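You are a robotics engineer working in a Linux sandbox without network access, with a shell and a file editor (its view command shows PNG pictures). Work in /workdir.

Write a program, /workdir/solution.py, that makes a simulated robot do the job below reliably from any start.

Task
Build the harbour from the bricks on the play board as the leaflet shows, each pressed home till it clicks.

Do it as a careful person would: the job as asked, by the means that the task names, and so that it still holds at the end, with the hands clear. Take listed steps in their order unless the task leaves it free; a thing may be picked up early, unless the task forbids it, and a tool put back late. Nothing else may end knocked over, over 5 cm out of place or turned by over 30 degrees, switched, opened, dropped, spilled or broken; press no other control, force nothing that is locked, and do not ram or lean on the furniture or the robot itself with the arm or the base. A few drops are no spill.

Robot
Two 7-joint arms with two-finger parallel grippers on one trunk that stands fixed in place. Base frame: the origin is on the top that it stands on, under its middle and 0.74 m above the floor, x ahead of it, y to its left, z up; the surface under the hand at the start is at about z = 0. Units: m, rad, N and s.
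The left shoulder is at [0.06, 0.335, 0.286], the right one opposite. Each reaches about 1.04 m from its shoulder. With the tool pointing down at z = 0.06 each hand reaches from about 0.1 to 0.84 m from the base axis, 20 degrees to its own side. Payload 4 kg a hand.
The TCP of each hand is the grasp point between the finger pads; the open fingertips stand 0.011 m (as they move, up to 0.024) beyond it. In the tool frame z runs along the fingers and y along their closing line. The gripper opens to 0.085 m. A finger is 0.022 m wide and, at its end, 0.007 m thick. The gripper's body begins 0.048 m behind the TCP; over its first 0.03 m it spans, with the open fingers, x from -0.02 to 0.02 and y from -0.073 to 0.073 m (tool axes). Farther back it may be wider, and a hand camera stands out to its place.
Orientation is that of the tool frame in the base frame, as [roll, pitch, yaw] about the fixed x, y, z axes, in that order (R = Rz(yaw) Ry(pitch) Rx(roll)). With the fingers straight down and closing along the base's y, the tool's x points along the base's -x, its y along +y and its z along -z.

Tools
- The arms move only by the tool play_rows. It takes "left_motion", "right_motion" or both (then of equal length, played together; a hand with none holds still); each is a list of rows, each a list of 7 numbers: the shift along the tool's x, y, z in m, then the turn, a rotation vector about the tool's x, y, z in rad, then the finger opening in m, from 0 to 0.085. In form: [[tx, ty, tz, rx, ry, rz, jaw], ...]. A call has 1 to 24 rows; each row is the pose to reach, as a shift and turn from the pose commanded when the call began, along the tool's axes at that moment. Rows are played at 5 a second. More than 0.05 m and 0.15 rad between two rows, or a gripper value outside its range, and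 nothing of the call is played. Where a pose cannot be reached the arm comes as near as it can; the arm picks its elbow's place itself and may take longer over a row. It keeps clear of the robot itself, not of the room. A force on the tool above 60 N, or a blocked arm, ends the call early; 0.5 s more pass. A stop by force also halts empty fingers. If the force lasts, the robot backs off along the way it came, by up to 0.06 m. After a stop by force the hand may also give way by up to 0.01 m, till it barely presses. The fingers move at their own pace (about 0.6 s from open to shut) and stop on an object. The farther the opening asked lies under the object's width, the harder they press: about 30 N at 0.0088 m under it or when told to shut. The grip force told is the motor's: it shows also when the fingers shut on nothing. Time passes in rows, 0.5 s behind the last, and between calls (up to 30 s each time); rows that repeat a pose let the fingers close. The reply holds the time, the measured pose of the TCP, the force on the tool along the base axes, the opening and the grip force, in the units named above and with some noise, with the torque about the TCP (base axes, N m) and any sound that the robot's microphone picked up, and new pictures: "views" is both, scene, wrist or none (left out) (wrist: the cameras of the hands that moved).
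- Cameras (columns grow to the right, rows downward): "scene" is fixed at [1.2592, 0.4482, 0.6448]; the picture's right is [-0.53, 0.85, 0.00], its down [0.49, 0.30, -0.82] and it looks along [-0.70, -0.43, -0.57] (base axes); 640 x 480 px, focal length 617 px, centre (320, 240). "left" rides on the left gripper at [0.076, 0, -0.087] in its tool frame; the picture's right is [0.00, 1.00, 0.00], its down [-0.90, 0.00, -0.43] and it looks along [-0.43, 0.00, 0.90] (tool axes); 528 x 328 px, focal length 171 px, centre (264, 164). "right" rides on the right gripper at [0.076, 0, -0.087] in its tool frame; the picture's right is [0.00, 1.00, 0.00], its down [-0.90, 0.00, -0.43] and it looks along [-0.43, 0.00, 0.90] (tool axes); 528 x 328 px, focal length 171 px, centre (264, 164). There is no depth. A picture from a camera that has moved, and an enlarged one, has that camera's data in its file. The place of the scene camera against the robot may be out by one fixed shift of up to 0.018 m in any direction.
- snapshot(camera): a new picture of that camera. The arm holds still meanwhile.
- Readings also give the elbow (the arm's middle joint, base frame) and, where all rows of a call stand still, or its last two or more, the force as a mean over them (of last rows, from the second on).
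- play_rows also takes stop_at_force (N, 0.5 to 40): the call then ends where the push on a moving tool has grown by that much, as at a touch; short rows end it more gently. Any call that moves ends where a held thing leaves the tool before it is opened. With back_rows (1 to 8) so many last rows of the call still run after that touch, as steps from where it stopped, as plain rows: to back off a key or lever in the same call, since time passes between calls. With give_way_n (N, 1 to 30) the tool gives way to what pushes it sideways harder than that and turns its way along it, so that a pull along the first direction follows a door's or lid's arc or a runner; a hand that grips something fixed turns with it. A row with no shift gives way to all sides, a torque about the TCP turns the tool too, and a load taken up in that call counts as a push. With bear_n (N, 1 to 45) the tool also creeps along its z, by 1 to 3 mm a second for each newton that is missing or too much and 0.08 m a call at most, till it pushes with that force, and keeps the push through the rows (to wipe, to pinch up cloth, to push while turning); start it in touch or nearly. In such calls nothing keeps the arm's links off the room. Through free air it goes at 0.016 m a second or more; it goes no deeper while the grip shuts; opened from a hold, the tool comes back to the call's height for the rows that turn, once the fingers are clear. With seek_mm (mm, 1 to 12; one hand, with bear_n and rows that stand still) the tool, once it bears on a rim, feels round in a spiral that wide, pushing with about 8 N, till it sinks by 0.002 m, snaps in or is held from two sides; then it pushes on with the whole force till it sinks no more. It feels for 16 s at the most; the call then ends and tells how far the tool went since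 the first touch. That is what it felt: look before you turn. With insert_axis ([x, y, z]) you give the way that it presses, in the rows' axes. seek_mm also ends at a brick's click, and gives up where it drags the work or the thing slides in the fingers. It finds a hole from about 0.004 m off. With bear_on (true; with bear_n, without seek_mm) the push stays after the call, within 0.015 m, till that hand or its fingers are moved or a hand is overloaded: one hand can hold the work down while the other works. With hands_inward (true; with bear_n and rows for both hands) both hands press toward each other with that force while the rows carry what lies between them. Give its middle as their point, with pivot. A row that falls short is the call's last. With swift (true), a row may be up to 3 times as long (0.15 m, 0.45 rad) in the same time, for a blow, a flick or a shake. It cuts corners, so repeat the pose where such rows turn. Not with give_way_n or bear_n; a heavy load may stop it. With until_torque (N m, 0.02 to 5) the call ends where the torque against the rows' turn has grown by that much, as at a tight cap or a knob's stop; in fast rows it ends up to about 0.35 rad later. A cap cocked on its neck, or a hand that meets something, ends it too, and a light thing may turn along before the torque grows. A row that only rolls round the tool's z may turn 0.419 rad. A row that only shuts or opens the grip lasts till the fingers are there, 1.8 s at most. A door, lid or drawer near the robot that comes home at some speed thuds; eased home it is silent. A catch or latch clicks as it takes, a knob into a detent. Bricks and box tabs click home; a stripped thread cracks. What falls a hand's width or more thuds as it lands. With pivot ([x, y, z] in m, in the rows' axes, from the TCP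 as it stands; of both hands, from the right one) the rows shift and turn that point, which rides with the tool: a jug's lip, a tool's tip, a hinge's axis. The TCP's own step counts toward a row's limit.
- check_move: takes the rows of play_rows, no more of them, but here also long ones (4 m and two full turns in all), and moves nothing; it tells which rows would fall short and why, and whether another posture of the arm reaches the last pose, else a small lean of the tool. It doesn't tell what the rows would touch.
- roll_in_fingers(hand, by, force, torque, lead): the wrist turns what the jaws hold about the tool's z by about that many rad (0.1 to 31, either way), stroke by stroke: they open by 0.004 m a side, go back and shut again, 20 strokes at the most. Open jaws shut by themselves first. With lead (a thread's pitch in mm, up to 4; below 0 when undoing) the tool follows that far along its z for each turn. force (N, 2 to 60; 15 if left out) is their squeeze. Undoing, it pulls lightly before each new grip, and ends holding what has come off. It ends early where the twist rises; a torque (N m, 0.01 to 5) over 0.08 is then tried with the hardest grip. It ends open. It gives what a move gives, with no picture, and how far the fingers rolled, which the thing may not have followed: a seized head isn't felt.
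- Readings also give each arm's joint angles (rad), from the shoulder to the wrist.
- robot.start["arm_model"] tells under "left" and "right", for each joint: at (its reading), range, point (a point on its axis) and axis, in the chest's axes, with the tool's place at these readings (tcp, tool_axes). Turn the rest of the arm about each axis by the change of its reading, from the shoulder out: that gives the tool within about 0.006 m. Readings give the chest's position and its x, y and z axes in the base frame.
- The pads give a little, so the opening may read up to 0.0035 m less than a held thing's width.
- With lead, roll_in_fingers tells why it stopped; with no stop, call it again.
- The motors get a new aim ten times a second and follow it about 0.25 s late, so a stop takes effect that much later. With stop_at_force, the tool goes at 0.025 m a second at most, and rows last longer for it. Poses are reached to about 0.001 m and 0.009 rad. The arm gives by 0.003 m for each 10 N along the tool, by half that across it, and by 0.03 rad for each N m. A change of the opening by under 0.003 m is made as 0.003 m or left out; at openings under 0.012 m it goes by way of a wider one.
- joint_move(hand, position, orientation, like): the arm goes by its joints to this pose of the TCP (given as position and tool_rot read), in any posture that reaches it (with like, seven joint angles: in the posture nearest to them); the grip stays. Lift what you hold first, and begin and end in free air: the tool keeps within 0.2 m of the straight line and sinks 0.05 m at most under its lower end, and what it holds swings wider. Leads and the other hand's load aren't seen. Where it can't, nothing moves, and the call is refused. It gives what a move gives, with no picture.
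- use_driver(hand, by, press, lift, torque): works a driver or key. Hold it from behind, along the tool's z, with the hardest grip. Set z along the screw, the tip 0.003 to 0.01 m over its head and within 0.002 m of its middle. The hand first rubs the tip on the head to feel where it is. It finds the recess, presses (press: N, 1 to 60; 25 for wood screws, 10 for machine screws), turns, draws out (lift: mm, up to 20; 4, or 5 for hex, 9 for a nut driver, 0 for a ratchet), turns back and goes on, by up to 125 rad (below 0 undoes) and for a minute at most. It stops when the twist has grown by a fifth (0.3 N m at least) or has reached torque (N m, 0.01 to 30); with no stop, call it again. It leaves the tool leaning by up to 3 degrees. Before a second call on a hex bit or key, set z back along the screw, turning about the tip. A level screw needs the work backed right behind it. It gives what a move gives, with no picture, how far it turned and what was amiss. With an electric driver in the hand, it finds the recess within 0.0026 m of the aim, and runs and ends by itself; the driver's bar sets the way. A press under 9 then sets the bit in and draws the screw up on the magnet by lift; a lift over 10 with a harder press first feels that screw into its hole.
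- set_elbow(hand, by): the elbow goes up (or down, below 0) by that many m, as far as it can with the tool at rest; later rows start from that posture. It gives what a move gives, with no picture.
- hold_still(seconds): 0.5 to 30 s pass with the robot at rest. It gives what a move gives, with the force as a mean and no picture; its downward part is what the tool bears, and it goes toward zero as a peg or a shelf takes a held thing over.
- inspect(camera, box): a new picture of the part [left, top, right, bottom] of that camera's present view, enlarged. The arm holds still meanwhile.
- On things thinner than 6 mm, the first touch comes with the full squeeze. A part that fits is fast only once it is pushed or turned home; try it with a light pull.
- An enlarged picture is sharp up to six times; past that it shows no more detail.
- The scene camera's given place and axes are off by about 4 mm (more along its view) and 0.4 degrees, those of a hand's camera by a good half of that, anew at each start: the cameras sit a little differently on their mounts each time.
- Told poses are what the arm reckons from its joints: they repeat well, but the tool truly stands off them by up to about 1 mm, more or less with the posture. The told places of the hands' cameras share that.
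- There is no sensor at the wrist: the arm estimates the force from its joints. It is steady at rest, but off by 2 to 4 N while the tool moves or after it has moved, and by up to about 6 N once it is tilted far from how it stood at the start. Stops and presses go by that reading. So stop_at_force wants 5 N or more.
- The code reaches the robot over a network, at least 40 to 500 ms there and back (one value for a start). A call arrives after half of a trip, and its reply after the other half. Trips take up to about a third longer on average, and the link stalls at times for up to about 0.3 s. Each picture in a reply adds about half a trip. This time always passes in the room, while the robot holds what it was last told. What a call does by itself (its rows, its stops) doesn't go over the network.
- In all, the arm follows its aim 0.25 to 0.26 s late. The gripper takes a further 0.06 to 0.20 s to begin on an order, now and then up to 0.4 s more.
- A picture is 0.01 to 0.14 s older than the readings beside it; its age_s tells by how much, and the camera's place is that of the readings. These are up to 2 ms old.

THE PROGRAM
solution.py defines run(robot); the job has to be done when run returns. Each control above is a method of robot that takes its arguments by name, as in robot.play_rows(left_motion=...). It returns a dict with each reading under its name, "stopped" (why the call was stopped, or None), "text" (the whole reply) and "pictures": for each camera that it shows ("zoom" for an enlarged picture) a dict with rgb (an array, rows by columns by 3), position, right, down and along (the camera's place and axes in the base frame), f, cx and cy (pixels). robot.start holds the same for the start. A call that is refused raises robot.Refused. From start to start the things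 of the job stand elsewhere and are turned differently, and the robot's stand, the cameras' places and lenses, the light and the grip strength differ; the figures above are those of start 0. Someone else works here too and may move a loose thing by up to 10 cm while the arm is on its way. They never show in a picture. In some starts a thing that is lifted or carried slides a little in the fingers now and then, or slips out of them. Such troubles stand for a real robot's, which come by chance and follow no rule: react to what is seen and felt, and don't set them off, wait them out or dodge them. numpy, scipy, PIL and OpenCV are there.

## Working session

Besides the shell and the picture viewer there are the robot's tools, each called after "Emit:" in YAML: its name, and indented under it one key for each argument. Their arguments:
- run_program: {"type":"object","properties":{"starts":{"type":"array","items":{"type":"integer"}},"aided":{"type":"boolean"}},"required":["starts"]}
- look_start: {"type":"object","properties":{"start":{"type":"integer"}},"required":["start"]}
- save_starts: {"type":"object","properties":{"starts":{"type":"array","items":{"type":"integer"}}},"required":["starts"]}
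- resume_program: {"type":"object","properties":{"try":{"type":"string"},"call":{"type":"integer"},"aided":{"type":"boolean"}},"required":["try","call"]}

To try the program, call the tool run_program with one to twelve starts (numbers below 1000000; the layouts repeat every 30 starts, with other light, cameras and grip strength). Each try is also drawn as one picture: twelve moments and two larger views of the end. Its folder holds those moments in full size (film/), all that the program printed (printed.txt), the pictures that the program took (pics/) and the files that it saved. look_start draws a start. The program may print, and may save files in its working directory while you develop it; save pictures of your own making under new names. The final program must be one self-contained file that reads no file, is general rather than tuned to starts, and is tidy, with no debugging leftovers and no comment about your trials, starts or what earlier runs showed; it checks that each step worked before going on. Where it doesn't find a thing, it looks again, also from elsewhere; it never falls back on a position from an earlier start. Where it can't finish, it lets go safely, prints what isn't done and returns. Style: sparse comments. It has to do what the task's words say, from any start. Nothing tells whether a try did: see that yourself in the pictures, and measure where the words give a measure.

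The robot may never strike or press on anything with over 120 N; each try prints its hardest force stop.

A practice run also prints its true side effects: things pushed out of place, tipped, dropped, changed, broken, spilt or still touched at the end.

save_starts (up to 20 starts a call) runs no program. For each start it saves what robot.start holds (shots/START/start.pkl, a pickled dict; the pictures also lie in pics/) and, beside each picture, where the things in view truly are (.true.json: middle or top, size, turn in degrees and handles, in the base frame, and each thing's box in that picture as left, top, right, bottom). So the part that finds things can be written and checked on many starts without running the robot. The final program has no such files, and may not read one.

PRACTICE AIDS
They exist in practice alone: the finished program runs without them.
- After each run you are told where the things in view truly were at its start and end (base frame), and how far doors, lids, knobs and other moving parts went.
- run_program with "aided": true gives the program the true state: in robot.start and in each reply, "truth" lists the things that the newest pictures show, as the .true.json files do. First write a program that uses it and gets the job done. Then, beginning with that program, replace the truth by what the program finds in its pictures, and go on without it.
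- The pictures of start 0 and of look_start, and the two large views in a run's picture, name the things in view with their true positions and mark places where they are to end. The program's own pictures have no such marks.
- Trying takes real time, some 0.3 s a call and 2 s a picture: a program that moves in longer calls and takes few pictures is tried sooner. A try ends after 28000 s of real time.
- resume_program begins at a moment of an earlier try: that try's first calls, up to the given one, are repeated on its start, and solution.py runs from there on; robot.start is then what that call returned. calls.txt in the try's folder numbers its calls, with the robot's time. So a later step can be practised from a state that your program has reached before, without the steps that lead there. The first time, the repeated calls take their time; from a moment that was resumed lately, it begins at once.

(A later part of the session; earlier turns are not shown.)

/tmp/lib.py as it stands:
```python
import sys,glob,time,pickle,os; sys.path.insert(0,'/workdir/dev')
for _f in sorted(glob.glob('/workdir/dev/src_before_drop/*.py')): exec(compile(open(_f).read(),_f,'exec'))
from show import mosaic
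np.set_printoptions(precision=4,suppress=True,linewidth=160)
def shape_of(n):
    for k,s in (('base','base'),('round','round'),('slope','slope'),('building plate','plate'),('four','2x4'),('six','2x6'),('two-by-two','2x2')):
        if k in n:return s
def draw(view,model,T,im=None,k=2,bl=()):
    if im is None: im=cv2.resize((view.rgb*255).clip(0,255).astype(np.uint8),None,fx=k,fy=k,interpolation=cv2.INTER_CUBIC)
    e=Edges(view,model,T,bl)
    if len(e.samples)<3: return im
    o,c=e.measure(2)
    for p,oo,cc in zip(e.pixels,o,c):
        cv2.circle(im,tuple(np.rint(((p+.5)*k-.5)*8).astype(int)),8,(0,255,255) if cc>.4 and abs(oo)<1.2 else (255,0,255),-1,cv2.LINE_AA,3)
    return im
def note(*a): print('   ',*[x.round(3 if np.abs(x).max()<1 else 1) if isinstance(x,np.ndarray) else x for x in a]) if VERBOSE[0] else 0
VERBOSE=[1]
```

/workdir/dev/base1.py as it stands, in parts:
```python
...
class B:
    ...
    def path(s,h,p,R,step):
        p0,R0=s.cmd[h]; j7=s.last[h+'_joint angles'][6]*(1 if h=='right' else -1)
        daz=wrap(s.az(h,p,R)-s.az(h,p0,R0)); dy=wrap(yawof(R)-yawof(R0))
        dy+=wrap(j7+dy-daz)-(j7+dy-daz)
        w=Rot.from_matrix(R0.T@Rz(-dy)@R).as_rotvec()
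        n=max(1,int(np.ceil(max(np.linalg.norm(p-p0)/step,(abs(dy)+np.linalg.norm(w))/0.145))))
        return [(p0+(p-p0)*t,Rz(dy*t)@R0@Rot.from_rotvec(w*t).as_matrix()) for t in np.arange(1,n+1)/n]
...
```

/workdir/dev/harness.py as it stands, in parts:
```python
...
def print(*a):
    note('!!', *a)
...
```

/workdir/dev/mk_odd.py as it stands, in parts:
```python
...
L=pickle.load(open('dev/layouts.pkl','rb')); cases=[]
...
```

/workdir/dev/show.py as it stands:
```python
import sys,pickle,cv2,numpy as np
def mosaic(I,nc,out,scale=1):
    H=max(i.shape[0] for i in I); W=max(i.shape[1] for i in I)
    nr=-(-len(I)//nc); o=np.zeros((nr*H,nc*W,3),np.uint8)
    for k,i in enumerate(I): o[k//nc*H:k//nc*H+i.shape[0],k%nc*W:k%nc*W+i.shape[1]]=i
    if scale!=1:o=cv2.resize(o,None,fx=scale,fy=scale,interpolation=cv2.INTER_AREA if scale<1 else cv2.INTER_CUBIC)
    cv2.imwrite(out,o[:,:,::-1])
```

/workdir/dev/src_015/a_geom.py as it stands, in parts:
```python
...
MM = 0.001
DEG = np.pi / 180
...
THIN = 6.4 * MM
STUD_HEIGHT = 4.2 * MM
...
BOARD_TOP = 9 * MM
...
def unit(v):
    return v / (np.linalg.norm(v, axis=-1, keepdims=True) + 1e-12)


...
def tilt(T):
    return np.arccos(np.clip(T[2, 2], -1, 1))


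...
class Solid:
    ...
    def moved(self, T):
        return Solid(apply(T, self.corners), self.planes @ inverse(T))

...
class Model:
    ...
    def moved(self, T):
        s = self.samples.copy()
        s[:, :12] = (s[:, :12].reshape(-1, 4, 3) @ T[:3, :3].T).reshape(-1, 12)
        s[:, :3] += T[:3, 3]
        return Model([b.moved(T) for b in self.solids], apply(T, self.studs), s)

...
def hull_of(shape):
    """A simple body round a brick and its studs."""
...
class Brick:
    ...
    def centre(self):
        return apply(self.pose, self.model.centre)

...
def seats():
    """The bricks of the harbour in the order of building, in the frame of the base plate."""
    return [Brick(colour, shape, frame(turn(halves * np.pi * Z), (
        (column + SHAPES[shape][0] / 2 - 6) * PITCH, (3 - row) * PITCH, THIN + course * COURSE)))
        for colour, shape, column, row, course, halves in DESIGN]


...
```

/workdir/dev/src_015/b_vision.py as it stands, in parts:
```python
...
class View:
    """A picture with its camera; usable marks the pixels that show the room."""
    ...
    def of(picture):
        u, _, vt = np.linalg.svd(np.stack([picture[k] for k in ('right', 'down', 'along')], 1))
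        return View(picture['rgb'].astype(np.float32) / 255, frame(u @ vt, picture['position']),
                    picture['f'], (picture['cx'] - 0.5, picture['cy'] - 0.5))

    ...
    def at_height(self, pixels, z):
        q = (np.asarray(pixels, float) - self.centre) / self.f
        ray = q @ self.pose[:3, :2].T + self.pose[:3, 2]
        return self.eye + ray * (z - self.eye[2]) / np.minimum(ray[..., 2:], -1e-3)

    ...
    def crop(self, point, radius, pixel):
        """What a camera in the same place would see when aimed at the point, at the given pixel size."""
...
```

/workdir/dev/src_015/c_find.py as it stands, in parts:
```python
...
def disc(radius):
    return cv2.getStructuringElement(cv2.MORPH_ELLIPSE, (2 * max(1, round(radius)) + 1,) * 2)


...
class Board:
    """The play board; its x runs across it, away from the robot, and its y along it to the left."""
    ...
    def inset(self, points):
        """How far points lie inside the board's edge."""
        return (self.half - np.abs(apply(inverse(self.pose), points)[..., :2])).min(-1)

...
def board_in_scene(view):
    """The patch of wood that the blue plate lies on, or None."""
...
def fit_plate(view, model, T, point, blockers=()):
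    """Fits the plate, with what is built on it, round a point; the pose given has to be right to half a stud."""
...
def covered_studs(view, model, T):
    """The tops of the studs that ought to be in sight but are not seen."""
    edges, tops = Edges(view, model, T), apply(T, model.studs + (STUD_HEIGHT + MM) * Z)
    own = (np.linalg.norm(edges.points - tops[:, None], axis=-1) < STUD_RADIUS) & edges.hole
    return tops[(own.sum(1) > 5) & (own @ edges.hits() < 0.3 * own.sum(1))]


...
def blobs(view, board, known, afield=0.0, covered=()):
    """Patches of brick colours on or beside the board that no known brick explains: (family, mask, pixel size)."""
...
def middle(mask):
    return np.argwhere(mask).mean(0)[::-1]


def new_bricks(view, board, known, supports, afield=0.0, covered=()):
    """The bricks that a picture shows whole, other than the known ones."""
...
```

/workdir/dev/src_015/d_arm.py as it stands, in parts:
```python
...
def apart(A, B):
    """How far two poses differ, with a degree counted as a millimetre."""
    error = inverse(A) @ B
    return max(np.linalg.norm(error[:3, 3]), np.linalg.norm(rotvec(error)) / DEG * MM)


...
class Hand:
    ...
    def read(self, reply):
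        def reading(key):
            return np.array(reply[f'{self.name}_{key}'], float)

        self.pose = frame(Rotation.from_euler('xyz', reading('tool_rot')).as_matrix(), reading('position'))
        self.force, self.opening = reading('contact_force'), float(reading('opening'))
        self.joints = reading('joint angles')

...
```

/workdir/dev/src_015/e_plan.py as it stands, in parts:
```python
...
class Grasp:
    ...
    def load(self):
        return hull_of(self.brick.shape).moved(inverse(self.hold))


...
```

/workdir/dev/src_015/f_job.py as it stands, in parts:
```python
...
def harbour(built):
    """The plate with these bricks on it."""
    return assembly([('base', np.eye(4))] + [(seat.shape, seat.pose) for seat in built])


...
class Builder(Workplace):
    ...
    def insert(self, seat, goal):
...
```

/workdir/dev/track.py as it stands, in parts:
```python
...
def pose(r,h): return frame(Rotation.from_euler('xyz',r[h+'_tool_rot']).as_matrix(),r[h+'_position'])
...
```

```bash
cd /workdir; sed -n 381,720p src/f_job.py; cat dev/ed.py; cat dev/build.py; cat dev/harness.py
```

```text
        fit = fit_held(view, grasp.brick.shape, hand.pose, grasp.hold, hand.fingers())
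        change = grasp.hold @ inverse(hand.pose) @ fit.pose  #D
        note('held', round(fit.support, 2), change[:3, 3] / MM, rotvec(change) / DEG)  #D
        if fit.support < 0.45:
            self.set_down()
            raise Mishap(f'the {grasp.brick} is not seen in the fingers')
        grasp.hold = inverse(fit.pose) @ hand.pose

    def let_go(self, extra):
        hand = self.held.hand
        hand.set_jaw(min(hand.opening + extra, WIDE_OPEN))
        self.held = None

    def set_down(self, seat=None, keep_off=()):
        """Puts the held brick on a free part of the board."""
        grasp = self.held
        hand, brick = grasp.hand, grasp.brick
        for _ in range(3):
            rest = plan_rest(grasp, seat, self.spaces(), self.board, keep_off)
            if rest is None:
                raise Mishap(f'there is no room to put the {brick} down')
            T, brick.pose = rest
            self.travel(hand, hand.within_reach(shifted(T, 0.05 * Z)))
            view = self.look(hand, brick.centre, 0.07)
            self.study(view)
            if self.spaces()[hand].gaps(hand_body(grasp.width, grasp.load), T)[0][0] > 3 * MM:
                break
        if hand.glide(shifted(T, 8 * MM * Z), 0.01):
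            hand.glide(shifted(T, -0.5 * MM * Z), 2 * MM, stop_at_force=6)
        if apart(hand.pose, T) > 12 * MM:
            hand.barred.append(T)
            raise Mishap(f'the {brick} was not put down')
        note('set down', brick, brick.centre, hand.force)  #D
        self.let_go(10 * MM)
        self.loose.append(brick)
        hand.glide(hand.within_reach(backed(hand.pose, 0.045)), 0.012)

    def clear_away(self, brick, keep_off):
        grasp = plan_grasp(brick, None, self.spaces([brick]))
        if grasp and self.take(grasp):
            self.set_down(None, keep_off)
        return grasp is not None

    def sight_seat(self, seat):
        """Measures the held brick and the harbour in one picture; gives the tool's pose with the brick home."""
        point = apply(self.plate, seat.centre)
        view = self.look(self.held.hand, point + 12 * MM * Z, 0.055)
        self.check_hold(view)
        return self.tool_at(seat) if self.track_plate(self.held.hand, view, point) else None

    def tool_at(self, seat):
        grasp = self.held
        ways = [self.plate @ seat.pose @ frame(turn(quarters * np.pi / 2 * Z)) @ grasp.hold
                for quarters in range(0, 4, SHAPES[seat.shape][3])]
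        return min(ways, key=lambda T: np.linalg.norm(rotvec(inverse(T) @ grasp.hand.pose)))

    def aside(self, seat):
        """A small shift away from the neighbours in the same course."""
        beside = [unit((seat.centre - other.centre) * (1, 0, 0)) for other in self.built
                  if abs(other.pose[2, 3] - seat.pose[2, 3]) < MM and other.body.distance(seat.body.corners).min() < 2 * MM]
        return self.plate[:3, :3] @ sum(beside, np.zeros(3)) * 2.5 * MM

    def place(self, seat):
        """One try to bring the held brick onto its seat; False if this hold does not allow that."""
        grasp = self.held
        hand = grasp.hand
        T = seating(hand, seat.moved(self.plate), grasp.hold, grasp.width, self.spaces()[hand])[1]
        if T is None or self.in_the_way(seat):
            return False
        self.travel(hand, shifted(T, HOVER * Z))
        goal = self.sight_seat(seat) if self.plate_in_place(hand) else None
        if goal is not None and apart(goal, T) < 8 * MM:
            self.insert(seat, goal)
        return True

    def insert(self, seat, goal):
        hand = self.held.hand
        above, low = (shifted(goal, self.aside(seat) + height * Z) for height in (HOVER - 6 * MM, 9 * MM))
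        arrived = hand.play(line(hand.pose, above, 0.004) + line(above, low, 0.004) + [low], stop_at_force=9)
        for attempt, nudge in enumerate(((0, 0), (0, 0), (0.7, 0), (-0.7, 0), (0, 0.7), (0, -0.7)) * arrived):
            goal = self.sight_seat(seat)
            if goal is None or apart(goal, hand.pose) > 14 * MM:
                break
            goal = shifted(goal, goal[:3, :2] @ nudge * MM)
            poised = shifted(goal, POISE * Z)
            for _ in range(3):
                hand.glide(poised)
                note('poised', (hand.pose - poised)[:3, 3] / MM, rotvec(inverse(poised) @ hand.pose) / DEG)  #D
                if np.linalg.norm((hand.pose - poised)[:2, 3]) < 0.6 * MM:
                    break
            if hand.press(goal, 38, attempt % 3 == 2) or self.started(seat, goal):
                self.let_go(7 * MM)
                hand.glide(hand.within_reach(shifted(hand.pose, 0.048 * Z)), 0.012)
                self.finish(hand, seat)
                return
            hand.glide(shifted(goal, 9 * MM * Z), 3 * MM)
        self.back_out(hand)
        raise Mishap(f'the {seat} does not go onto its seat')

    def back_out(self, hand):
        """Lifts the held brick off the harbour, but leaves it there if the plate comes along."""
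        low = hand.pose
        hand.glide(shifted(low, 0.025 * Z), 5 * MM)
        if not self.plate_in_place(hand):
            hand.glide(low, 5 * MM, stop_at_force=9)
            if self.plate_in_place(hand):
                self.let_go(7 * MM)
                self.lost, self.last_seen = True, low[:3, 3]
        self.plate_known = False

    def started(self, seat, goal):
        """Whether the held brick, though it has not clicked, sits on its studs and only needs a harder push."""
        hand = self.held.hand
        goal = self.sight_seat(seat) if (hand.pose - goal)[2, 3] < 4.3 * MM else None
        note('no click', None if goal is None else (hand.pose - goal)[:3, 3] / MM)  #D
        if goal is None:
            return False
        off = (hand.pose - goal)[:3, 3]
        return off[2] < 2.5 * MM or off[2] < 4 * MM and np.linalg.norm(off[:2]) < 0.9 * MM

    def finish(self, hand, seat):
        """Makes sure that a brick which was let go is on its seat and home."""
        self.last_seen = apply(self.plate, seat.centre)
        for tamped in range(4):
            proud = self.standing_proud(hand, seat)
            if proud is None:
                hand = self.overlook(self.last_seen, seat.centre[2] + 0.16)
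                proud = self.standing_proud(hand, seat)
            if proud is None:
                break
            if proud < 2.2 * MM and self.link.snapped > len(self.built) or proud < 1.2 * MM and tamped > 1:
                self.built.append(seat)
                return
            hand = self.tamp(seat)
        self.plate_known, self.lost = False, True
        raise Mishap(f'the {seat} is not home on its seat')

    def make_fast(self):
        """After a brick was heard to pop loose, presses the topmost ones home again."""
        for seat in self.built[::-1]:
            covered = any(other.body.distance(seat.model.moved(seat.pose).studs + 2 * MM * Z).min() < 0 for other in self.built)
            if self.link.snapped < len(self.built) and not covered:
                self.last_seen = apply(self.plate, seat.centre)
                if self.standing_proud(self.overlook(self.last_seen, seat.centre[2] + 0.16), seat) is not None:
                    self.tamp(seat)
                elif self.plate_known:
                    self.built.remove(seat)
                    self.plate_known, self.lost = False, True
                    break
                else:
                    return
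        self.link.snapped = len(self.built)

    def standing_proud(self, hand, seat):
        """How far a brick stands above its seat, or None if it is not there."""
        point = apply(self.plate, seat.centre)
        view = self.look(hand, point, 0.06)
        crop = view.crop(point, seat.model.radius + 12 * MM, 0.3 * MM)
        view.hide([seat.moved(self.plate).hull], 3 * MM / view.pixel_size(point))
        if not self.track_plate(hand, view, point):
            return None
        brick = seat.moved(self.plate)
        prior = spread([0.5 * MM, 0.5 * MM, 3 * MM], [0.03, 0.03, 0.01], brick.pose)
        fit = max((refine([crop], brick.model, shifted(brick.pose, lift * Z), prior, (4, 3, 2, 2, 1.5, 1.5), self.blockers(brick))
                   for lift in (0, 3 * MM)), key=lambda fit: fit.support)
        off = apply(inverse(brick.pose) @ fit.pose, brick.model.centre) - brick.model.centre
        note('seated', round(fit.support, 2), off / MM, rotvec(inverse(brick.pose) @ fit.pose) / DEG)  #D
        right = colour_of(crop, seat.shape, fit.pose, self.blockers(brick))[0] == seat.colour
        return off[2] if right and fit.support > 0.4 and np.linalg.norm(off[:2]) < 2 * MM else None

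    def tamp(self, seat):
        """Presses on a brick's studs with the shut fingertips; gives the hand that did it."""
        brick, opening, spaces = seat.moved(self.plate), 9 * MM, self.spaces()
        top = apply(brick.pose, brick.model.studs.mean(0) + (STUD_HEIGHT + fingertip(opening)) * Z)
        ways = [(hand, frame(pointing_down(heading(brick.pose) + k * np.pi / 2), top))
                for hand in self.hands for k in ((0, 2) if seat.shape == 'slope' else range(4))]
        costs = [hand.strain(T) + spaces[hand].crowding(hand_body(opening), shifted(T, 8 * MM * Z))
                 + abs(hand.spin_to(T)) / 3 + 5 * np.linalg.norm((hand.pose - T)[:3, 3]) for hand, T in ways]
        if min(costs) == np.inf:
            raise Mishap(f'the {seat} is out of reach')
        hand, T = ways[np.argmin(costs)]
        self.bring(hand, hand.within_reach(shifted(T, 0.03 * Z)), opening)
        hand.glide(shifted(T, 8 * MM * Z), 4 * MM, stop_at_force=9)
        note('tamp', seat)  #D
        hand.press(T, 52, True)
        hand.glide(shifted(hand.pose, 0.02 * Z), 0.01)
        hand.jaw = 0.045
        hand.glide(hand.within_reach(shifted(hand.pose, 0.02 * Z)), 0.01)
        return hand

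    def in_the_way(self, seat):
        """The loose bricks that lie on the plate or where the fingers have to go at this seat."""
        brick, base = seat.moved(self.plate), self.base()[0]
        room = Solid(apply(brick.pose, box((-0.016, 0.016), (-0.038, 0.038), (0, 0.1))))
        return [b for b in self.loose if room.distance(b.hull.corners).min() < 0
                or base.distance(b.centre * (1, 1, 0) + 12 * MM * Z) < 0]

    def perched(self, seat):
        """A loose brick that lies right on its seat and has not been tried there, or None."""
        target = seat.moved(self.plate)
        for brick in self.candidates(seat):
            off = brick.centre - target.centre
            skew = wrap(4 / SHAPES[seat.shape][3] * (heading(brick.pose) - heading(target.pose)))
            if (np.linalg.norm(off * (1, 1, 0.3)) < 2.5 * MM and max(tilt(brick.pose), abs(skew)) < 10 * DEG
                    and not self.tries_at(brick)):
                return brick
        return None

    def best_grasp(self, bricks, target):
        best, limit = None, np.inf
        for brick in sorted(bricks, key=lambda b: -b.support):
            doubt = 40 * max(0, 0.62 - brick.support)
            grasp = plan_grasp(brick, target, self.spaces([brick]), limit - doubt)
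            if grasp:
                best, limit = grasp, grasp.cost + doubt
        return best

    def make_room(self, brick, target, limit):
        """Moves a neighbour that hinders a grasp cheaper than the limit; False if there is none to move."""
        grasp = plan_grasp(brick, target, self.spaces(self.loose), limit)
        if grasp is None:
            return False
        body, fixtures = hand_body(grasp.opening), self.fixtures(grasp.hand)
        return any(self.clear_away(other, [brick.hull]) for other in list(self.loose) if other is not brick
                   and Space(self.board, [other.hull], fixtures).gaps(body, grasp.tool)[0][0] < 4 * MM)

    def fetch(self, seat):
        """Takes up a brick for the seat, or first moves one that is in the way."""
        target, blocking = seat.moved(self.plate), self.in_the_way(seat)
        bricks = [brick for brick in blocking if brick in self.candidates(seat)] or self.candidates(seat)
        if any(self.clear_away(brick, [target.hull]) for brick in blocking if brick not in bricks):
            return
        grasp = self.best_grasp(bricks, target)
        brick, cost = (grasp.brick, grasp.cost) if grasp else (max(bricks, key=lambda b: b.support), np.inf)
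        if cost > 1.5 * STAGING and self.make_room(brick, target, cost - 1.3 * STAGING):
            return
        if grasp is None:
            self.loose.remove(brick)
            self.letdowns.append(brick.centre)
            self.last_seen = brick.centre
            raise Mishap(f'the {brick} cannot be gripped')
        note('plan', grasp.hand.name, brick, brick.centre, f'cost {cost:.1f} lean {lean(grasp.tool) / DEG:.0f} hold {lean(grasp.hold) / DEG:.0f}', grasp.hold[:3, 3] / MM)  #D
        self.take(grasp)

    def supply(self, seat):
        """Goes for the next brick, wherever it is."""
        if self.lost or not self.candidates(seat):
            self.search(seat)
        elif brick := self.perched(seat):
            self.loose.remove(brick)
            self.letdowns.append(brick.centre)
            self.finish(self.overlook(brick.centre, brick.centre[2] + 0.16), seat)
        else:
            self.fetch(seat)

    def advance(self):
        """Does the next thing that the job needs."""
        if not self.surveyed:
            self.survey()
        elif not self.plate_known:
            self.review_plate()
        elif self.held:
            seat = self.to_do()[0]
            if str(self.held.brick) != str(seat):
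                self.set_down()
            elif not self.place(seat):
                self.set_down(seat.moved(self.plate))
        elif self.link.snapped < len(self.built):
            self.make_fast()
        elif self.site is None or apart(self.plate, self.site) > 0.015:
            self.prepare_plate()
        else:
            self.supply(self.to_do()[0])

    def recover(self):
        """Lifts the hands, and notes a brick that has been lost."""
        if self.held:
            hand = self.held.hand
            hand.set_jaw(0.0)
            if not self.held.secure:
                self.lost, self.last_seen = True, hand.pose[:3, 3]
                self.plate_known &= np.linalg.norm((self.last_seen - self.plate[:3, 3])[:2]) > 0.2
                self.let_go(0.045 if hand.opening < 0.01 else 12 * MM)
        for hand in self.hands:
            if hand.pose[2, 3] < 0.2:
                hand.glide(hand.within_reach(shifted(hand.pose, 0.05 * Z)), 0.012)
            if abs(hand.joints[2]) > 1.4 and not self.held:
                hand.unwind()

    def build(self):
        for hand in self.hands:
            if not hand.calibrate():
                hand.glide(shifted(hand.pose, 0.04 * Z))
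                hand.calibrate()
        tries = most = 0
        while self.to_do() or self.link.snapped < len(self.built):
            tries += 1
            if tries > 45:
                raise Impasse('too many tries have failed')
            try:
                self.advance()
            except (Mishap, cv2.error, np.linalg.LinAlgError) as mishap:
                print(f'{mishap}; trying again')
                self.recover()
            if len(self.built) > most:
                tries, most, self.letdowns, self.afield = 0, len(self.built), [], 0.0
                self.link.snapped = min(self.link.snapped, most)
                for hand in self.hands:
                    hand.barred.clear()
                note('=== built', most, self.built[-1], self.link.snapped)  #D

    def withdraw(self):
        """Puts down what is held and takes the hands clear."""
        if self.held:
            with suppress(Mishap):
                self.set_down()
        for hand in self.hands if self.board else ():
            with suppress(Mishap):
                self.travel(hand, hand.rest, WIDE_OPEN)


def run(robot):
    builder = Builder(robot)
    try:
        builder.build()
    except (Impasse, Mishap) as trouble:
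        print(f'Stopped: {trouble}.')
    builder.withdraw()
    missing = ', '.join(map(str, builder.to_do()))
    print(f'Not set: {missing}.' if missing else 'The harbour is built.')
def sub(path,old,new,count=1):
    p='/workdir/src/'+path; s=open(p).read()
    assert old in s,(path,old[:70]); open(p,'w').write(s.replace(old,new,count))
def span(path,first,after,new):
    p='/workdir/src/'+path; s=open(p).read()
    a=s.index(first); b=s.index(after,a+1) if after else len(s)
    open(p,'w').write(s[:a]+new+s[b:])
import sys,glob
src=''.join(open(f).read() for f in sorted(glob.glob('/workdir/src/*.py')))
if 'final' in sys.argv:
    src=''.join(l for l in src.splitlines(True) if not l.rstrip().endswith('#D'))
else:
    for a in sys.argv[1:]:
        src+='\n'+open(a).read()
    src+=open('/workdir/dev/harness.py').read()
open('/workdir/solution.py','w').write(src)
compile(src,'solution.py','exec'); print(len(src.splitlines()),'lines')


# ---- development harness
import pickle as _pickle, time as _time, traceback as _tb
np.set_printoptions(precision=3, suppress=True, linewidth=200)
_LOG, _CALLS = [], []
def note(*a):
    clock = next((c[2]['clock'] for c in _CALLS[::-1] if 'clock' in c[2]), 0)
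    _LOG.append(f'[{len(_CALLS)} {clock:.0f}] ' + ' '.join(str(x.round(3 if np.abs(x).max() < 1 else 1)) if isinstance(x, np.ndarray) else str(x) for x in a))
_print = print
def print(*a):
    note('!!', *a)
class _Recorder:
    def __init__(s, robot): s._r = robot; s.start = robot.start; s.Refused = robot.Refused
    def __getattr__(s, name):
        def call(**k):
            try: r = getattr(s._r, name)(**k)
            except s.Refused as e:
                _CALLS.append((name, k, {'refused': str(e)})); note('REFUSED', e); raise
            lean = dict(r)
            if r.get('pictures'): lean['pictures'] = {n: {**p, 'rgb': None} for n, p in r['pictures'].items()}
            _CALLS.append((name, k, lean))
            for row in r.get('text', '').splitlines():
                if 'heard' in row and 'click' not in row: note('SOUND', row)
            return r
        return call
_run = run
def run(robot):
    t0 = _time.time()
    try: _run(_Recorder(robot))
    except Exception:
        _LOG.append(_tb.format_exc()); _print(_tb.format_exc()[-700:])
    note('real', round(_time.time() - t0), 'cpu', round(_time.process_time()))
    _print([l for l in _LOG if '!!' in l][-1][:90] if any('!!' in l for l in _LOG) else '', _LOG[-1])
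    open('log.txt', 'w').write('\n'.join(_LOG) + '\n')
    _pickle.dump((robot.start, _CALLS), open('calls.pkl', 'wb'))
```

```bash
cd /workdir; cat dev/mk_odd.py; cat dev/lib.py; cat dev/t_find.py; cat dev/rec.py; cat dev/lg.sh; ls runs | tail -30; df -h /workdir | tail -1
```

```text
# collects pictures of oddly lying bricks from the drop runs
from lib import *
from rec import load,rgb
import re
L=pickle.load(open('dev/layouts.pkl','rb')); cases=[]
for run in sorted(glob.glob('runs/01[45]_start*')):
    st,C,M=load(run); k=int(run.split('start')[1]); log=open(run+'/log.txt').read()
    board=Board(np.eye(3)); board.pose,board.half=L[k%30]['board']
    cor={}
    for m in re.finditer(r'calibrated (\w+) \S+ \[(.*?)\] \[(.*?)\]',log): cor[m[1]]=frame(turn(np.array(m[3].split(),float)*MM),np.array(m[2].split(),float)*MM)
    B=[(int(a),int(b)) for a,b in re.findall(r'\[(\d+) \d+\] === built (\d+)',log)]
    P={};O={};groups={};gain={'left':np.ones(3),'right':np.ones(3)}
    for i,(n,kw,r) in enumerate(C,1):
        for h in gain:
            if h+'_position' in r: P[h]=frame(Rotation.from_euler('xyz',r[h+'_tool_rot']).as_matrix(),r[h+'_position']); O[h]=r[h+'_opening']
        if n!='inspect' or i<40 or not r.get('truth'): continue
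        h=kw['camera']; T=P[h]; pic=r['pictures']['zoom']; nb=max([b for a,b in B if a<i],default=0)
        tr=r['truth']; pl=[t for t in tr if 'base' in t['name']]
        if pl: plate=pl[0]
        v=View.of({**pic,'rgb':np.zeros((328,528,3),np.uint8)})
        for t in tr:
            if 'base' in t['name'] or not shape_of(t['name']): continue
            c=np.array(t['centre']); shape=shape_of(t['name']); col=t['name'].split()[0]
            if plate['tilt']>2: continue
            ways=[frame(turn((plate['yaw']+a)*DEG*Z),(*plate['centre'][:2],BOARD_TOP)) for a in (0,180)]
            tc=[np.array(u['centre']) for u in tr]
            PT=min(ways,key=lambda W:sum(min(np.linalg.norm(s.moved(W).centre-u) for u in tc) for s in seats()[:max(nb,1)]))
            standing=[s.moved(PT) for s in seats()[:nb]]
            if any(np.linalg.norm(s.centre+2*MM*Z-c)<4*MM for s in [s.moved(PT) for s in seats()[:nb+1]]): continue
            if t['tilt']<28 and c[2]<0.024 or c[2]<0 or np.linalg.norm(c-T[:3,3])<0.036: continue
            if not 0.15*MM<v.pixel_size(c)<0.62*MM or not v.shows(c+(model_of(shape).radius+.004)*circle(8)).all(): continue
            key=(t['name'],tuple((c/.006).round()),round(t['tilt']/10)); G=groups.setdefault(key,[])
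            if len(G)>=4 or any(np.linalg.norm(v.eye-e)<.04 for e in G): continue
            G.append(v.eye)
            w=View.of({**pic,'rgb':rgb(M[i,'zoom'])}); w=View(w.rgb,T@cor[h]@inverse(T)@w.pose,w.f,w.centre)
            w.hide([s.moved(T) for s in fingers(round(O[h]/MM))+[PALM]])
            gain[h]=w.balance(board.mask(w),gain[h])
            loose=[]
            for u in tr:
                if u is t or 'base' in u['name'] or u['tilt']>3 or u['centre'][2]>.023 or not shape_of(u['name']): continue
                loose.append((u['name'].split()[0],shape_of(u['name']),frame(turn(u['yaw']*DEG*Z),(*u['centre'][:2],BOARD_TOP))))
            cases.append(dict(tag=f'{run[5:8]}_{k}#{i}',rgb=w.rgb.astype(np.float16),pose=w.pose,f=w.f,c=w.centre,usable=w.usable,board=(board.pose,board.half),plate=PT,nb=nb,loose=loose,truth=t,kind=(col,shape)))
    print(run,len(cases),flush=True)
pickle.dump(cases,open('dev/odd.pkl','wb'))
import sys,glob,time,pickle,os; sys.path.insert(0,'/workdir/dev')
for _f in sorted(glob.glob('/workdir/src/*.py')): exec(compile(open(_f).read(),_f,'exec'))
from show import mosaic
np.set_printoptions(precision=4,suppress=True,linewidth=160)
def shape_of(n):
    for k,s in (('base','base'),('round','round'),('slope','slope'),('building plate','plate'),('four','2x4'),('six','2x6'),('two-by-two','2x2')):
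        if k in n:return s
def draw(view,model,T,im=None,k=2,bl=()):
    if im is None: im=cv2.resize((view.rgb*255).clip(0,255).astype(np.uint8),None,fx=k,fy=k,interpolation=cv2.INTER_CUBIC)
    e=Edges(view,model,T,bl)
    if len(e.samples)<3: return im
    o,c=e.measure(2)
    for p,oo,cc in zip(e.pixels,o,c):
        cv2.circle(im,tuple(np.rint(((p+.5)*k-.5)*8).astype(int)),8,(0,255,255) if cc>.4 and abs(oo)<1.2 else (255,0,255),-1,cv2.LINE_AA,3)
    return im
def note(*a): print('   ',*[x.round(3 if np.abs(x).max()<1 else 1) if isinstance(x,np.ndarray) else x for x in a]) if VERBOSE[0] else 0
VERBOSE=[1]
from lib import *
from collections import Counter
def calib(v,T):
    m=pad_marks(); M=Matcher(v,np.zeros_like(v.usable),28)
    T0=max((M.best(m,shifted(T,v.pose[:3,2]*d)) for d in np.arange(-9,9.1,.6)*MM),key=lambda h:h[0])[1]
    b=refine([v],m,T0,spread(.01,0.003),(3,2,2,1.5,1.5,1.5),anchor=T)
    return inverse(b.pose)@T,b.support
def one(f):
    VERBOSE[0]=len(sys.argv)==2
    D=pickle.load(open(f,'rb')); t0=time.time(); out=[]
    rough=board_in_scene(View.of(D['start']['pictures']['scene']))
    C={};G={};V=[]
    for p in D['pics']:
        T=frame(p['pose'][1],p['pose'][0]); v=View.of(p['pic']); h=p['hand']
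        if p['tag']=='pads': C[h],s=calib(v,T); G[h]=np.ones(3); continue
        v=View(v.rgb,T@C[h]@inverse(T)@v.pose,v.f,v.centre)
        v.hide([s.moved(T) for s in fingers(round(p['open']/MM))+[PALM]])
        G[h]=v.balance(rough.mask(v),G[h]); V.append((p['tag'],v))
    W=[v for t,v in V if t=='wide']
    board=board_in_views(W,rough)
    P=plate_by_colour(W[0],board.pose[:3,3],0); sup=[hull_of('base').moved(P)]
    out.append(f"")
    B=[];I=[]
    for t,v in V:
        if t=='tile':
            N=new_bricks(v,board,B,sup); B+=N
            for b in N:
                cr=v.crop(b.centre,b.model.radius+.012,.5*MM); im=cv2.resize(draw(cr,b.model,b.pose),(180,180)); cv2.putText(im,f'{b} {b.support:.2f}',(2,12),0,.45,(0,0,255),1); I.append(im)
    have=Counter((b.colour,b.shape) for b in B); want=Counter(d[:2] for d in DESIGN)
    E=[]
    for t in D['truth'][1:]:
        b=min(B,key=lambda b:np.linalg.norm(b.centre-t['centre'])); d=(b.centre+STUD_HEIGHT/2*b.pose[:3,2]-t['centre'])*1000
        dy=wrap((heading(b.pose)-t['yaw']*DEG)*4/SHAPES[b.shape][3])*SHAPES[b.shape][3]/4/DEG
        if np.linalg.norm(d)>25: continue
        if np.linalg.norm(d)>5.5 or abs(dy)>5 or abs(tilt(b.pose)/DEG-t['tilt'])>5: out.append(f"\n   OFF {t['name']} {b} {d.round(1)} yaw {dy:.0f} tilt {tilt(b.pose)/DEG:.0f}/{t['tilt']} s {b.support:.2f}")
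        else: E.append(d)
    for t,v in V:
        if t=='half':
            S=[v.at_height(middle(m),.02) for _,m,_ in blobs(v,board,[])]
            for b in B:
                if v.shows(b.centre) and min(np.linalg.norm(b.centre-p) for p in S)>.03: out.append(f'[unseen {b}]')
            out.append(f'rest {len(blobs(v,board,B))}')
    mosaic(I,10,'v/f_'+f.split('start')[1].split('/')[0]+'.png')
    return f"{f[5:16]} {time.time()-t0:.0f}s missing {dict(want-have)} extra {dict(have-want)} minsup {min(b.support for b in B):.2f} err {np.mean(E,0).round(1)} {np.std(E,0).round(1)} "+' '.join(out)
if __name__=='__main__':
    from multiprocessing import Pool
    cv2.setNumThreads(1)
    F=sorted(glob.glob('runs/00[78]_*/data.pkl'))
    if len(sys.argv)>1: F=[f for f in F if f.split('start')[1].split('/')[0] in sys.argv[1:]]
    with Pool(2) as p:
        for r in p.imap(one,F): print(r,flush=True)
import glob,pickle,cv2
def load(run):
    if not run.startswith('runs/'): run='runs/'+run
    st,C=pickle.load(open(run+'/calls.pkl','rb'))
    F=sorted((f for f in glob.glob(run+'/pics/*.png') if not f.split('/')[-1].startswith('000_')),key=lambda f:int(f.split('/')[-1].split('_')[0]))
    M={}
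    for i,(n,k,r) in enumerate(C,1):
        P=r.get('pictures') or {}
        mine,F=F[:len(P)],F[len(P):]
        for name in P: M[i,name]=next(f for f in mine if f.endswith(name+'.png'))
    return st,C,M
def rgb(f): return cv2.imread(f)[:,:,::-1].copy()
class End(Exception): pass
class Fake:
    class Refused(Exception): pass
    def __init__(s,run,upto=10**9): s.start,s.C,s.M=load(run); s.i=0; s.upto=upto
    def __getattr__(s,name):
        def call(**k):
            if s.i>=min(s.upto,len(s.C)): raise End('end')
            n,kk,r=s.C[s.i]
            if n!=name or set(x for x in kk if 'motion' in x)!=set(x for x in k if 'motion' in x): raise End(f'diverged at {s.i+1}: {name} vs {n}')
            s.i+=1
            if 'refused' in r: raise s.Refused(r['refused'])
            r=dict(r)
            if r.get('pictures'): r['pictures']={c:{**p,'rgb':rgb(s.M[s.i,c])} for c,p in r['pictures'].items()}
            return r
        return call
#!/bin/bash
# usage: lg.sh run from to
awk -v a=$2 -v b=$3 '{n=substr($1,2)+0; if(n>=a && n<=b) print}' runs/$1/log.txt | grep -v -E "poised|press |calibr|   seen|at grasp|gripped|\] held|\] plate 0\.[6-9]|seated 0\.[7-9]" | cut -c1-${4:-170}
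012_start3
012_start4
012_start5
012_start8
013_start0
013_start10
013_start13
013_start14
013_start15
013_start16
013_start17
013_start26
013_start3
013_start6
013_start7
013_start9
014_start10
014_start18
014_start19
014_start21
014_start22
014_start23
015_start18
015_start19
015_start21
015_start22
015_start23
015_start25
015_start28
015_start29
/dev/vda        252G  5.3G   76G   7% /
```

```bash
cd /workdir; export OMP_NUM_THREADS=1; python3 - <<'E'
s=open('dev/mk_odd.py').read()
s=s.replace("board=Board(np.eye(3)); board.pose,board.half=L[k%30]['board']","board=board_in_scene(View.of(st['pictures']['scene']))")
open('dev/mk_odd.py','w').write(s)
E
time python3 dev/mk_odd.py
```

```text
runs/014_start10 18
runs/014_start18 18
runs/014_start19 29
runs/014_start21 34
runs/014_start22 48
runs/014_start23 67
runs/015_start18 74
runs/015_start19 84
runs/015_start21 94
runs/015_start22 101
runs/015_start23 135
runs/015_start25 141
runs/015_start28 152
runs/015_start29 158
real	2m37.524s
user	2m34.801s
sys	0m0.762s
```

```bash
cd /workdir; export OMP_NUM_THREADS=1; cat > dev/t_odd.py <<'E'
from lib import *
VERBOSE[0]=0
C=pickle.load(open('dev/odd.pkl','rb'))
def setup(c):
    v=View(c['rgb'].astype(np.float32),c['pose'],c['f'],c['c'],c['usable'])
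    board=Board(np.eye(3)); board.pose,board.half=c['board']
    model=harbour(tuple(S[:c['nb']]))
    t=np.array(c['truth']['centre'])
    P=c['plate']
    if np.linalg.norm((t-P[:3,3])[:2])<.13:
        f=fit_plate(v,model,P,np.array([*t[:2],BOARD_TOP+THIN]))
        if f.support>.45 and apart(f.pose,P)<.006: P=f.pose
    standing=[s.moved(P) for s in S[:c['nb']]]
    loose=[Brick(*l) for l in c['loose']]
    return v,board,standing,loose,[hull_of('base').moved(P)]+[b.hull for b in standing],t,P
S=seats()
def one(i):
    c=C[i]; v,board,standing,loose,sup,t,P=setup(c); t0=time.time()
    cov=covered_studs(v,harbour(tuple(S[:c['nb']])),P) if np.linalg.norm((t-P[:3,3])[:2])<.11 else ()
    N=new_bricks(v,board,standing+loose,sup,0,cov)
    ray=unit(t-v.eye)
    N=[b for b in N if np.linalg.norm(np.cross(b.centre-t,ray))<.02]
    cr=v.crop(t,.055,.5*MM); im=cv2.resize((cr.rgb*255).clip(0,255).astype(np.uint8),None,fx=2,fy=2)
    if not N: res='none'; txt=''
    else:
        b=min(N,key=lambda b:np.linalg.norm(np.cross(b.centre-t,ray))); d=b.centre+STUD_HEIGHT/2*b.pose[:3,2]-t
        dt=tilt(b.pose)/DEG-c['truth']['tilt']
        res='kind' if (b.colour,b.shape)!=c['kind'] else 'pose' if abs(dt)>10 or np.linalg.norm(np.cross(d,ray))>6*MM else 'depth' if abs(d@ray)>7*MM else 'ok'
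        txt=f'{b} s{b.support:.2f} d{d@ray/MM:.0f} dt{dt:.0f}'; im=draw(cr,b.model,b.pose)
    im=cv2.resize(im,(200,200),interpolation=cv2.INTER_AREA); cv2.putText(im,f'{i} {res}',(2,12),0,.45,(0,0,255),1); cv2.putText(im,txt,(2,195),0,.36,(0,0,255),1)
    return i,res,f"{i} {c['tag']} {' '.join(c['kind'])} t{c['truth']['tilt']:.0f} z{t[2]*1000:.0f} -> {res} {txt} ({time.time()-t0:.0f}s)",im,time.time()-t0
if __name__=='__main__':
    from multiprocessing import Pool
    from collections import Counter
    cv2.setNumThreads(1)
    I=[int(a) for a in sys.argv[1:]] or range(len(C))
    with Pool(2) as p: R=p.map(one,I,1)
    for r in R:
        if r[1]!='ok' or len(I)<20: print(r[2])
    print(Counter(r[1] for r in R),'mean time',np.mean([r[4] for r in R]))
    bad=[r[3] for r in R if r[1]!='ok' or len(I)<20]
    if bad: mosaic(bad[:54],9,'v/a.png')
E
time python3 dev/t_odd.py
```

```text
4 014_10#126 grey 2x4 t32 z42 -> kind white slope s0.68 d-4 dt12 (2s)
5 014_10#128 grey 2x4 t32 z42 -> kind white 2x2 s0.84 d-7 dt-0 (2s)
6 014_10#189 red 2x4 t180 z21 -> none  (0s)
7 014_10#191 red 2x4 t180 z21 -> none  (0s)
8 014_10#194 red 2x4 t180 z21 -> none  (0s)
10 014_10#198 red 2x4 t180 z21 -> none  (0s)
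11 014_10#213 red 2x4 t0 z31 -> none  (0s)
12 014_10#215 red 2x4 t0 z31 -> none  (0s)
19 014_19#103 grey 2x4 t180 z21 -> none  (0s)
28 014_19#323 grey 2x4 t180 z21 -> none  (0s)
29 014_21#100 grey 2x4 t33 z36 -> depth grey 2x4 s0.59 d12 dt-2 (4s)
31 014_21#106 grey 2x4 t33 z36 -> depth grey 2x4 s0.53 d18 dt-2 (4s)
32 014_21#109 grey 2x4 t33 z36 -> kind white 2x2 s0.67 d5 dt-1 (6s)
33 014_21#542 white round t3 z50 -> none  (0s)
44 014_22#538 black slope t0 z31 -> none  (0s)
61 014_23#615 black slope t140 z15 -> none  (0s)
62 014_23#621 black slope t140 z15 -> none  (0s)
65 014_23#761 black slope t140 z15 -> pose black slope s0.59 d-5 dt-137 (0s)
66 014_23#770 black slope t140 z15 -> kind grey 2x4 s0.59 d-6 dt-109 (1s)
70 015_18#356 black slope t39 z84 -> none  (9s)
72 015_18#379 black slope t39 z84 -> none  (7s)
74 015_19#58 grey 2x4 t34 z37 -> none  (1s)
75 015_19#137 grey 2x4 t34 z37 -> kind white 2x2 s0.75 d8 dt-1 (5s)
76 015_19#235 grey 2x4 t34 z37 -> none  (2s)
77 015_19#242 grey 2x4 t34 z37 -> none  (2s)
85 015_21#168 yellow 2x4 t11 z27 -> kind yellow 2x2 s0.87 d7 dt0 (3s)
88 015_21#304 green slope t106 z73 -> none  (2s)
89 015_21#311 green slope t106 z73 -> none  (5s)
91 015_21#446 white round t90 z25 -> none  (4s)
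92 015_21#451 white round t90 z25 -> none  (1s)
97 015_22#283 green slope t41 z63 -> none  (1s)
98 015_22#285 green slope t41 z63 -> none  (2s)
99 015_22#313 green slope t40 z63 -> pose green slope s0.49 d-4 dt-15 (5s)
100 015_22#316 green slope t40 z63 -> depth green slope s0.61 d21 dt-5 (2s)
113 015_23#478 green slope t140 z15 -> pose green slope s0.75 d10 dt-115 (1s)
114 015_23#481 green slope t140 z15 -> pose green slope s0.68 d-5 dt-132 (0s)
115 015_23#496 green slope t140 z15 -> pose green slope s0.75 d12 dt-118 (1s)
116 015_23#502 green slope t140 z15 -> pose green slope s0.55 d-3 dt-113 (1s)
117 015_23#623 green slope t140 z15 -> pose green slope s0.73 d-1 dt-106 (1s)
121 015_23#777 green slope t140 z15 -> pose green slope s0.84 d1 dt-115 (1s)
122 015_23#779 green slope t140 z15 -> pose green slope s0.70 d-1 dt-117 (1s)
123 015_23#825 green slope t139 z36 -> depth green slope s0.74 d9 dt8 (1s)
131 015_23#1139 yellow 2x2 t180 z21 -> pose yellow 2x2 s0.55 d3 dt-169 (1s)
132 015_23#1141 yellow 2x2 t180 z21 -> pose yellow 2x2 s0.62 d0 dt-171 (1s)
142 015_28#137 grey 2x4 t23 z38 -> kind white 2x2 s0.72 d-5 dt13 (1s)
144 015_28#148 grey 2x4 t23 z38 -> kind white 2x2 s0.75 d-7 dt6 (1s)
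146 015_28#293 red 2x4 t0 z70 -> none  (17s)
147 015_28#295 red 2x4 t0 z70 -> pose red 2x4 s0.53 d7 dt24 (17s)
148 015_28#336 red round t59 z54 -> none  (4s)
149 015_28#340 red round t59 z54 -> none  (4s)
150 015_28#348 red round t59 z54 -> none  (4s)
151 015_28#366 red round t59 z54 -> none  (4s)
155 015_29#277 red round t72 z33 -> pose red round s0.64 d-2 dt36 (2s)
156 015_29#281 red round t72 z33 -> none  (0s)
157 015_29#287 red round t72 z33 -> pose red round s0.56 d-4 dt30 (2s)
Counter({'ok': 103, 'none': 29, 'pose': 14, 'kind': 8, 'depth': 4}) mean time 2.2991341171385367
real	3m8.808s
user	6m11.427s
sys	0m0.663s
```

View /workdir/v/a.png

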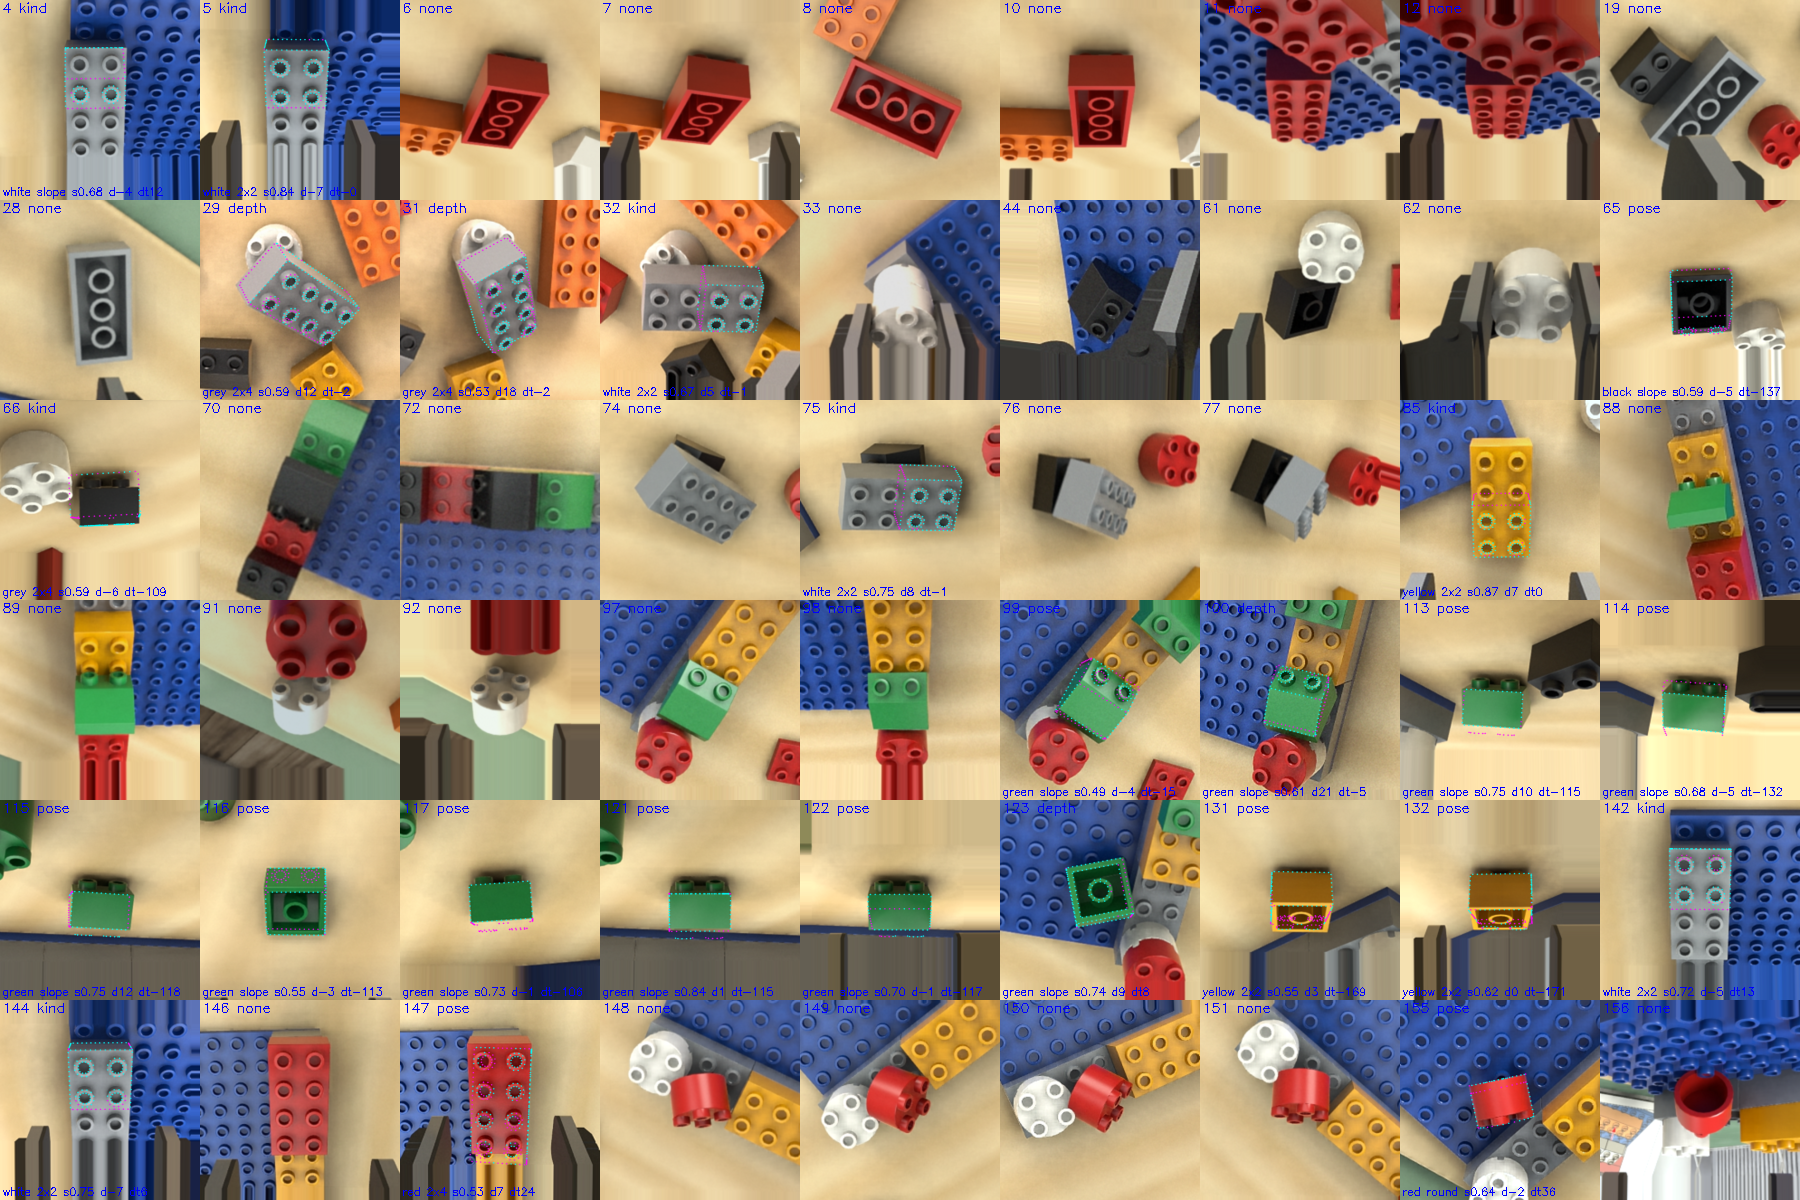

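```bash
cd /workdir; export OMP_NUM_THREADS=1; cat > /tmp/d1.py <<'E'
import sys; sys.path.insert(0,'/workdir/dev')
from t_odd import *
for i in (6,8,28,91,61):
    c=C[i]; v,board,standing,loose,sup,t,P=setup(c)
    print(i,t,board.inset(t),board.half,v.rgb.mean((0,1)),[(str(b),b.centre.round(3)) for b in standing+loose if np.linalg.norm(b.centre-t)<.05])
    border = cv2.erode(v.usable, disc(2), borderValue=0) == 0
    for f,m,s in blobs(v,board,standing+loose): print('   ',f,m.sum()*s*s*1e4,border[m].any(),v.at_height(middle(m),.02))
E
python3 /tmp/d1.py
```

```text
6 [0.568 0.186 0.021] 0.15490912363921217 [0.1616 0.378 ] [0.7805 0.6349 0.4703] []
    ('red', 'orange') 36.2666621594615 True [0.598  0.1837 0.02  ]
    ('black', 'grey', 'white') 2.54598444725925 True [0.5515 0.2787 0.02  ]
8 [0.568 0.186 0.021] 0.15490912363921217 [0.1616 0.378 ] [0.7956 0.6818 0.5328] []
    ('red', 'orange') 44.343571628298314 True [0.5901 0.1889 0.02  ]
    ('black', 'grey', 'white') 9.050025431472516 False [0.5515 0.2818 0.02  ]
28 [0.673 0.019 0.021] 0.04999996018409725 [0.165  0.3855] [0.7634 0.6862 0.5304] []
    ('red', 'orange') 19.01110342447827 True [0.6726 0.1248 0.02  ]
    ('black', 'grey', 'white') 23.494526352737317 True [0.6717 0.0164 0.02  ]
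91 [0.694 0.103 0.025] 0.020162409855119745 [0.1651 0.3829] [0.5902 0.5204 0.4184] []
    ('red', 'orange') 8.249995917709409 True [0.662  0.1669 0.02  ]
    ('black', 'grey', 'white') 6.388284066708945 False [0.7075 0.1122 0.02  ]
    ('black', 'grey', 'white') 4.539197283033993 False [0.7476 0.0794 0.02  ]
61 [ 0.607 -0.217  0.015] 0.14757171624804477 [0.178  0.3768] [0.7988 0.7093 0.5331] [('white round', array([ 0.64 , -0.233,  0.019]))]
    ('green',) 4.602755306262749 True [ 0.7004 -0.1678  0.02  ]
    ('black', 'grey', 'white') 9.247779273914594 True [ 0.6062 -0.2163  0.02  ]
```

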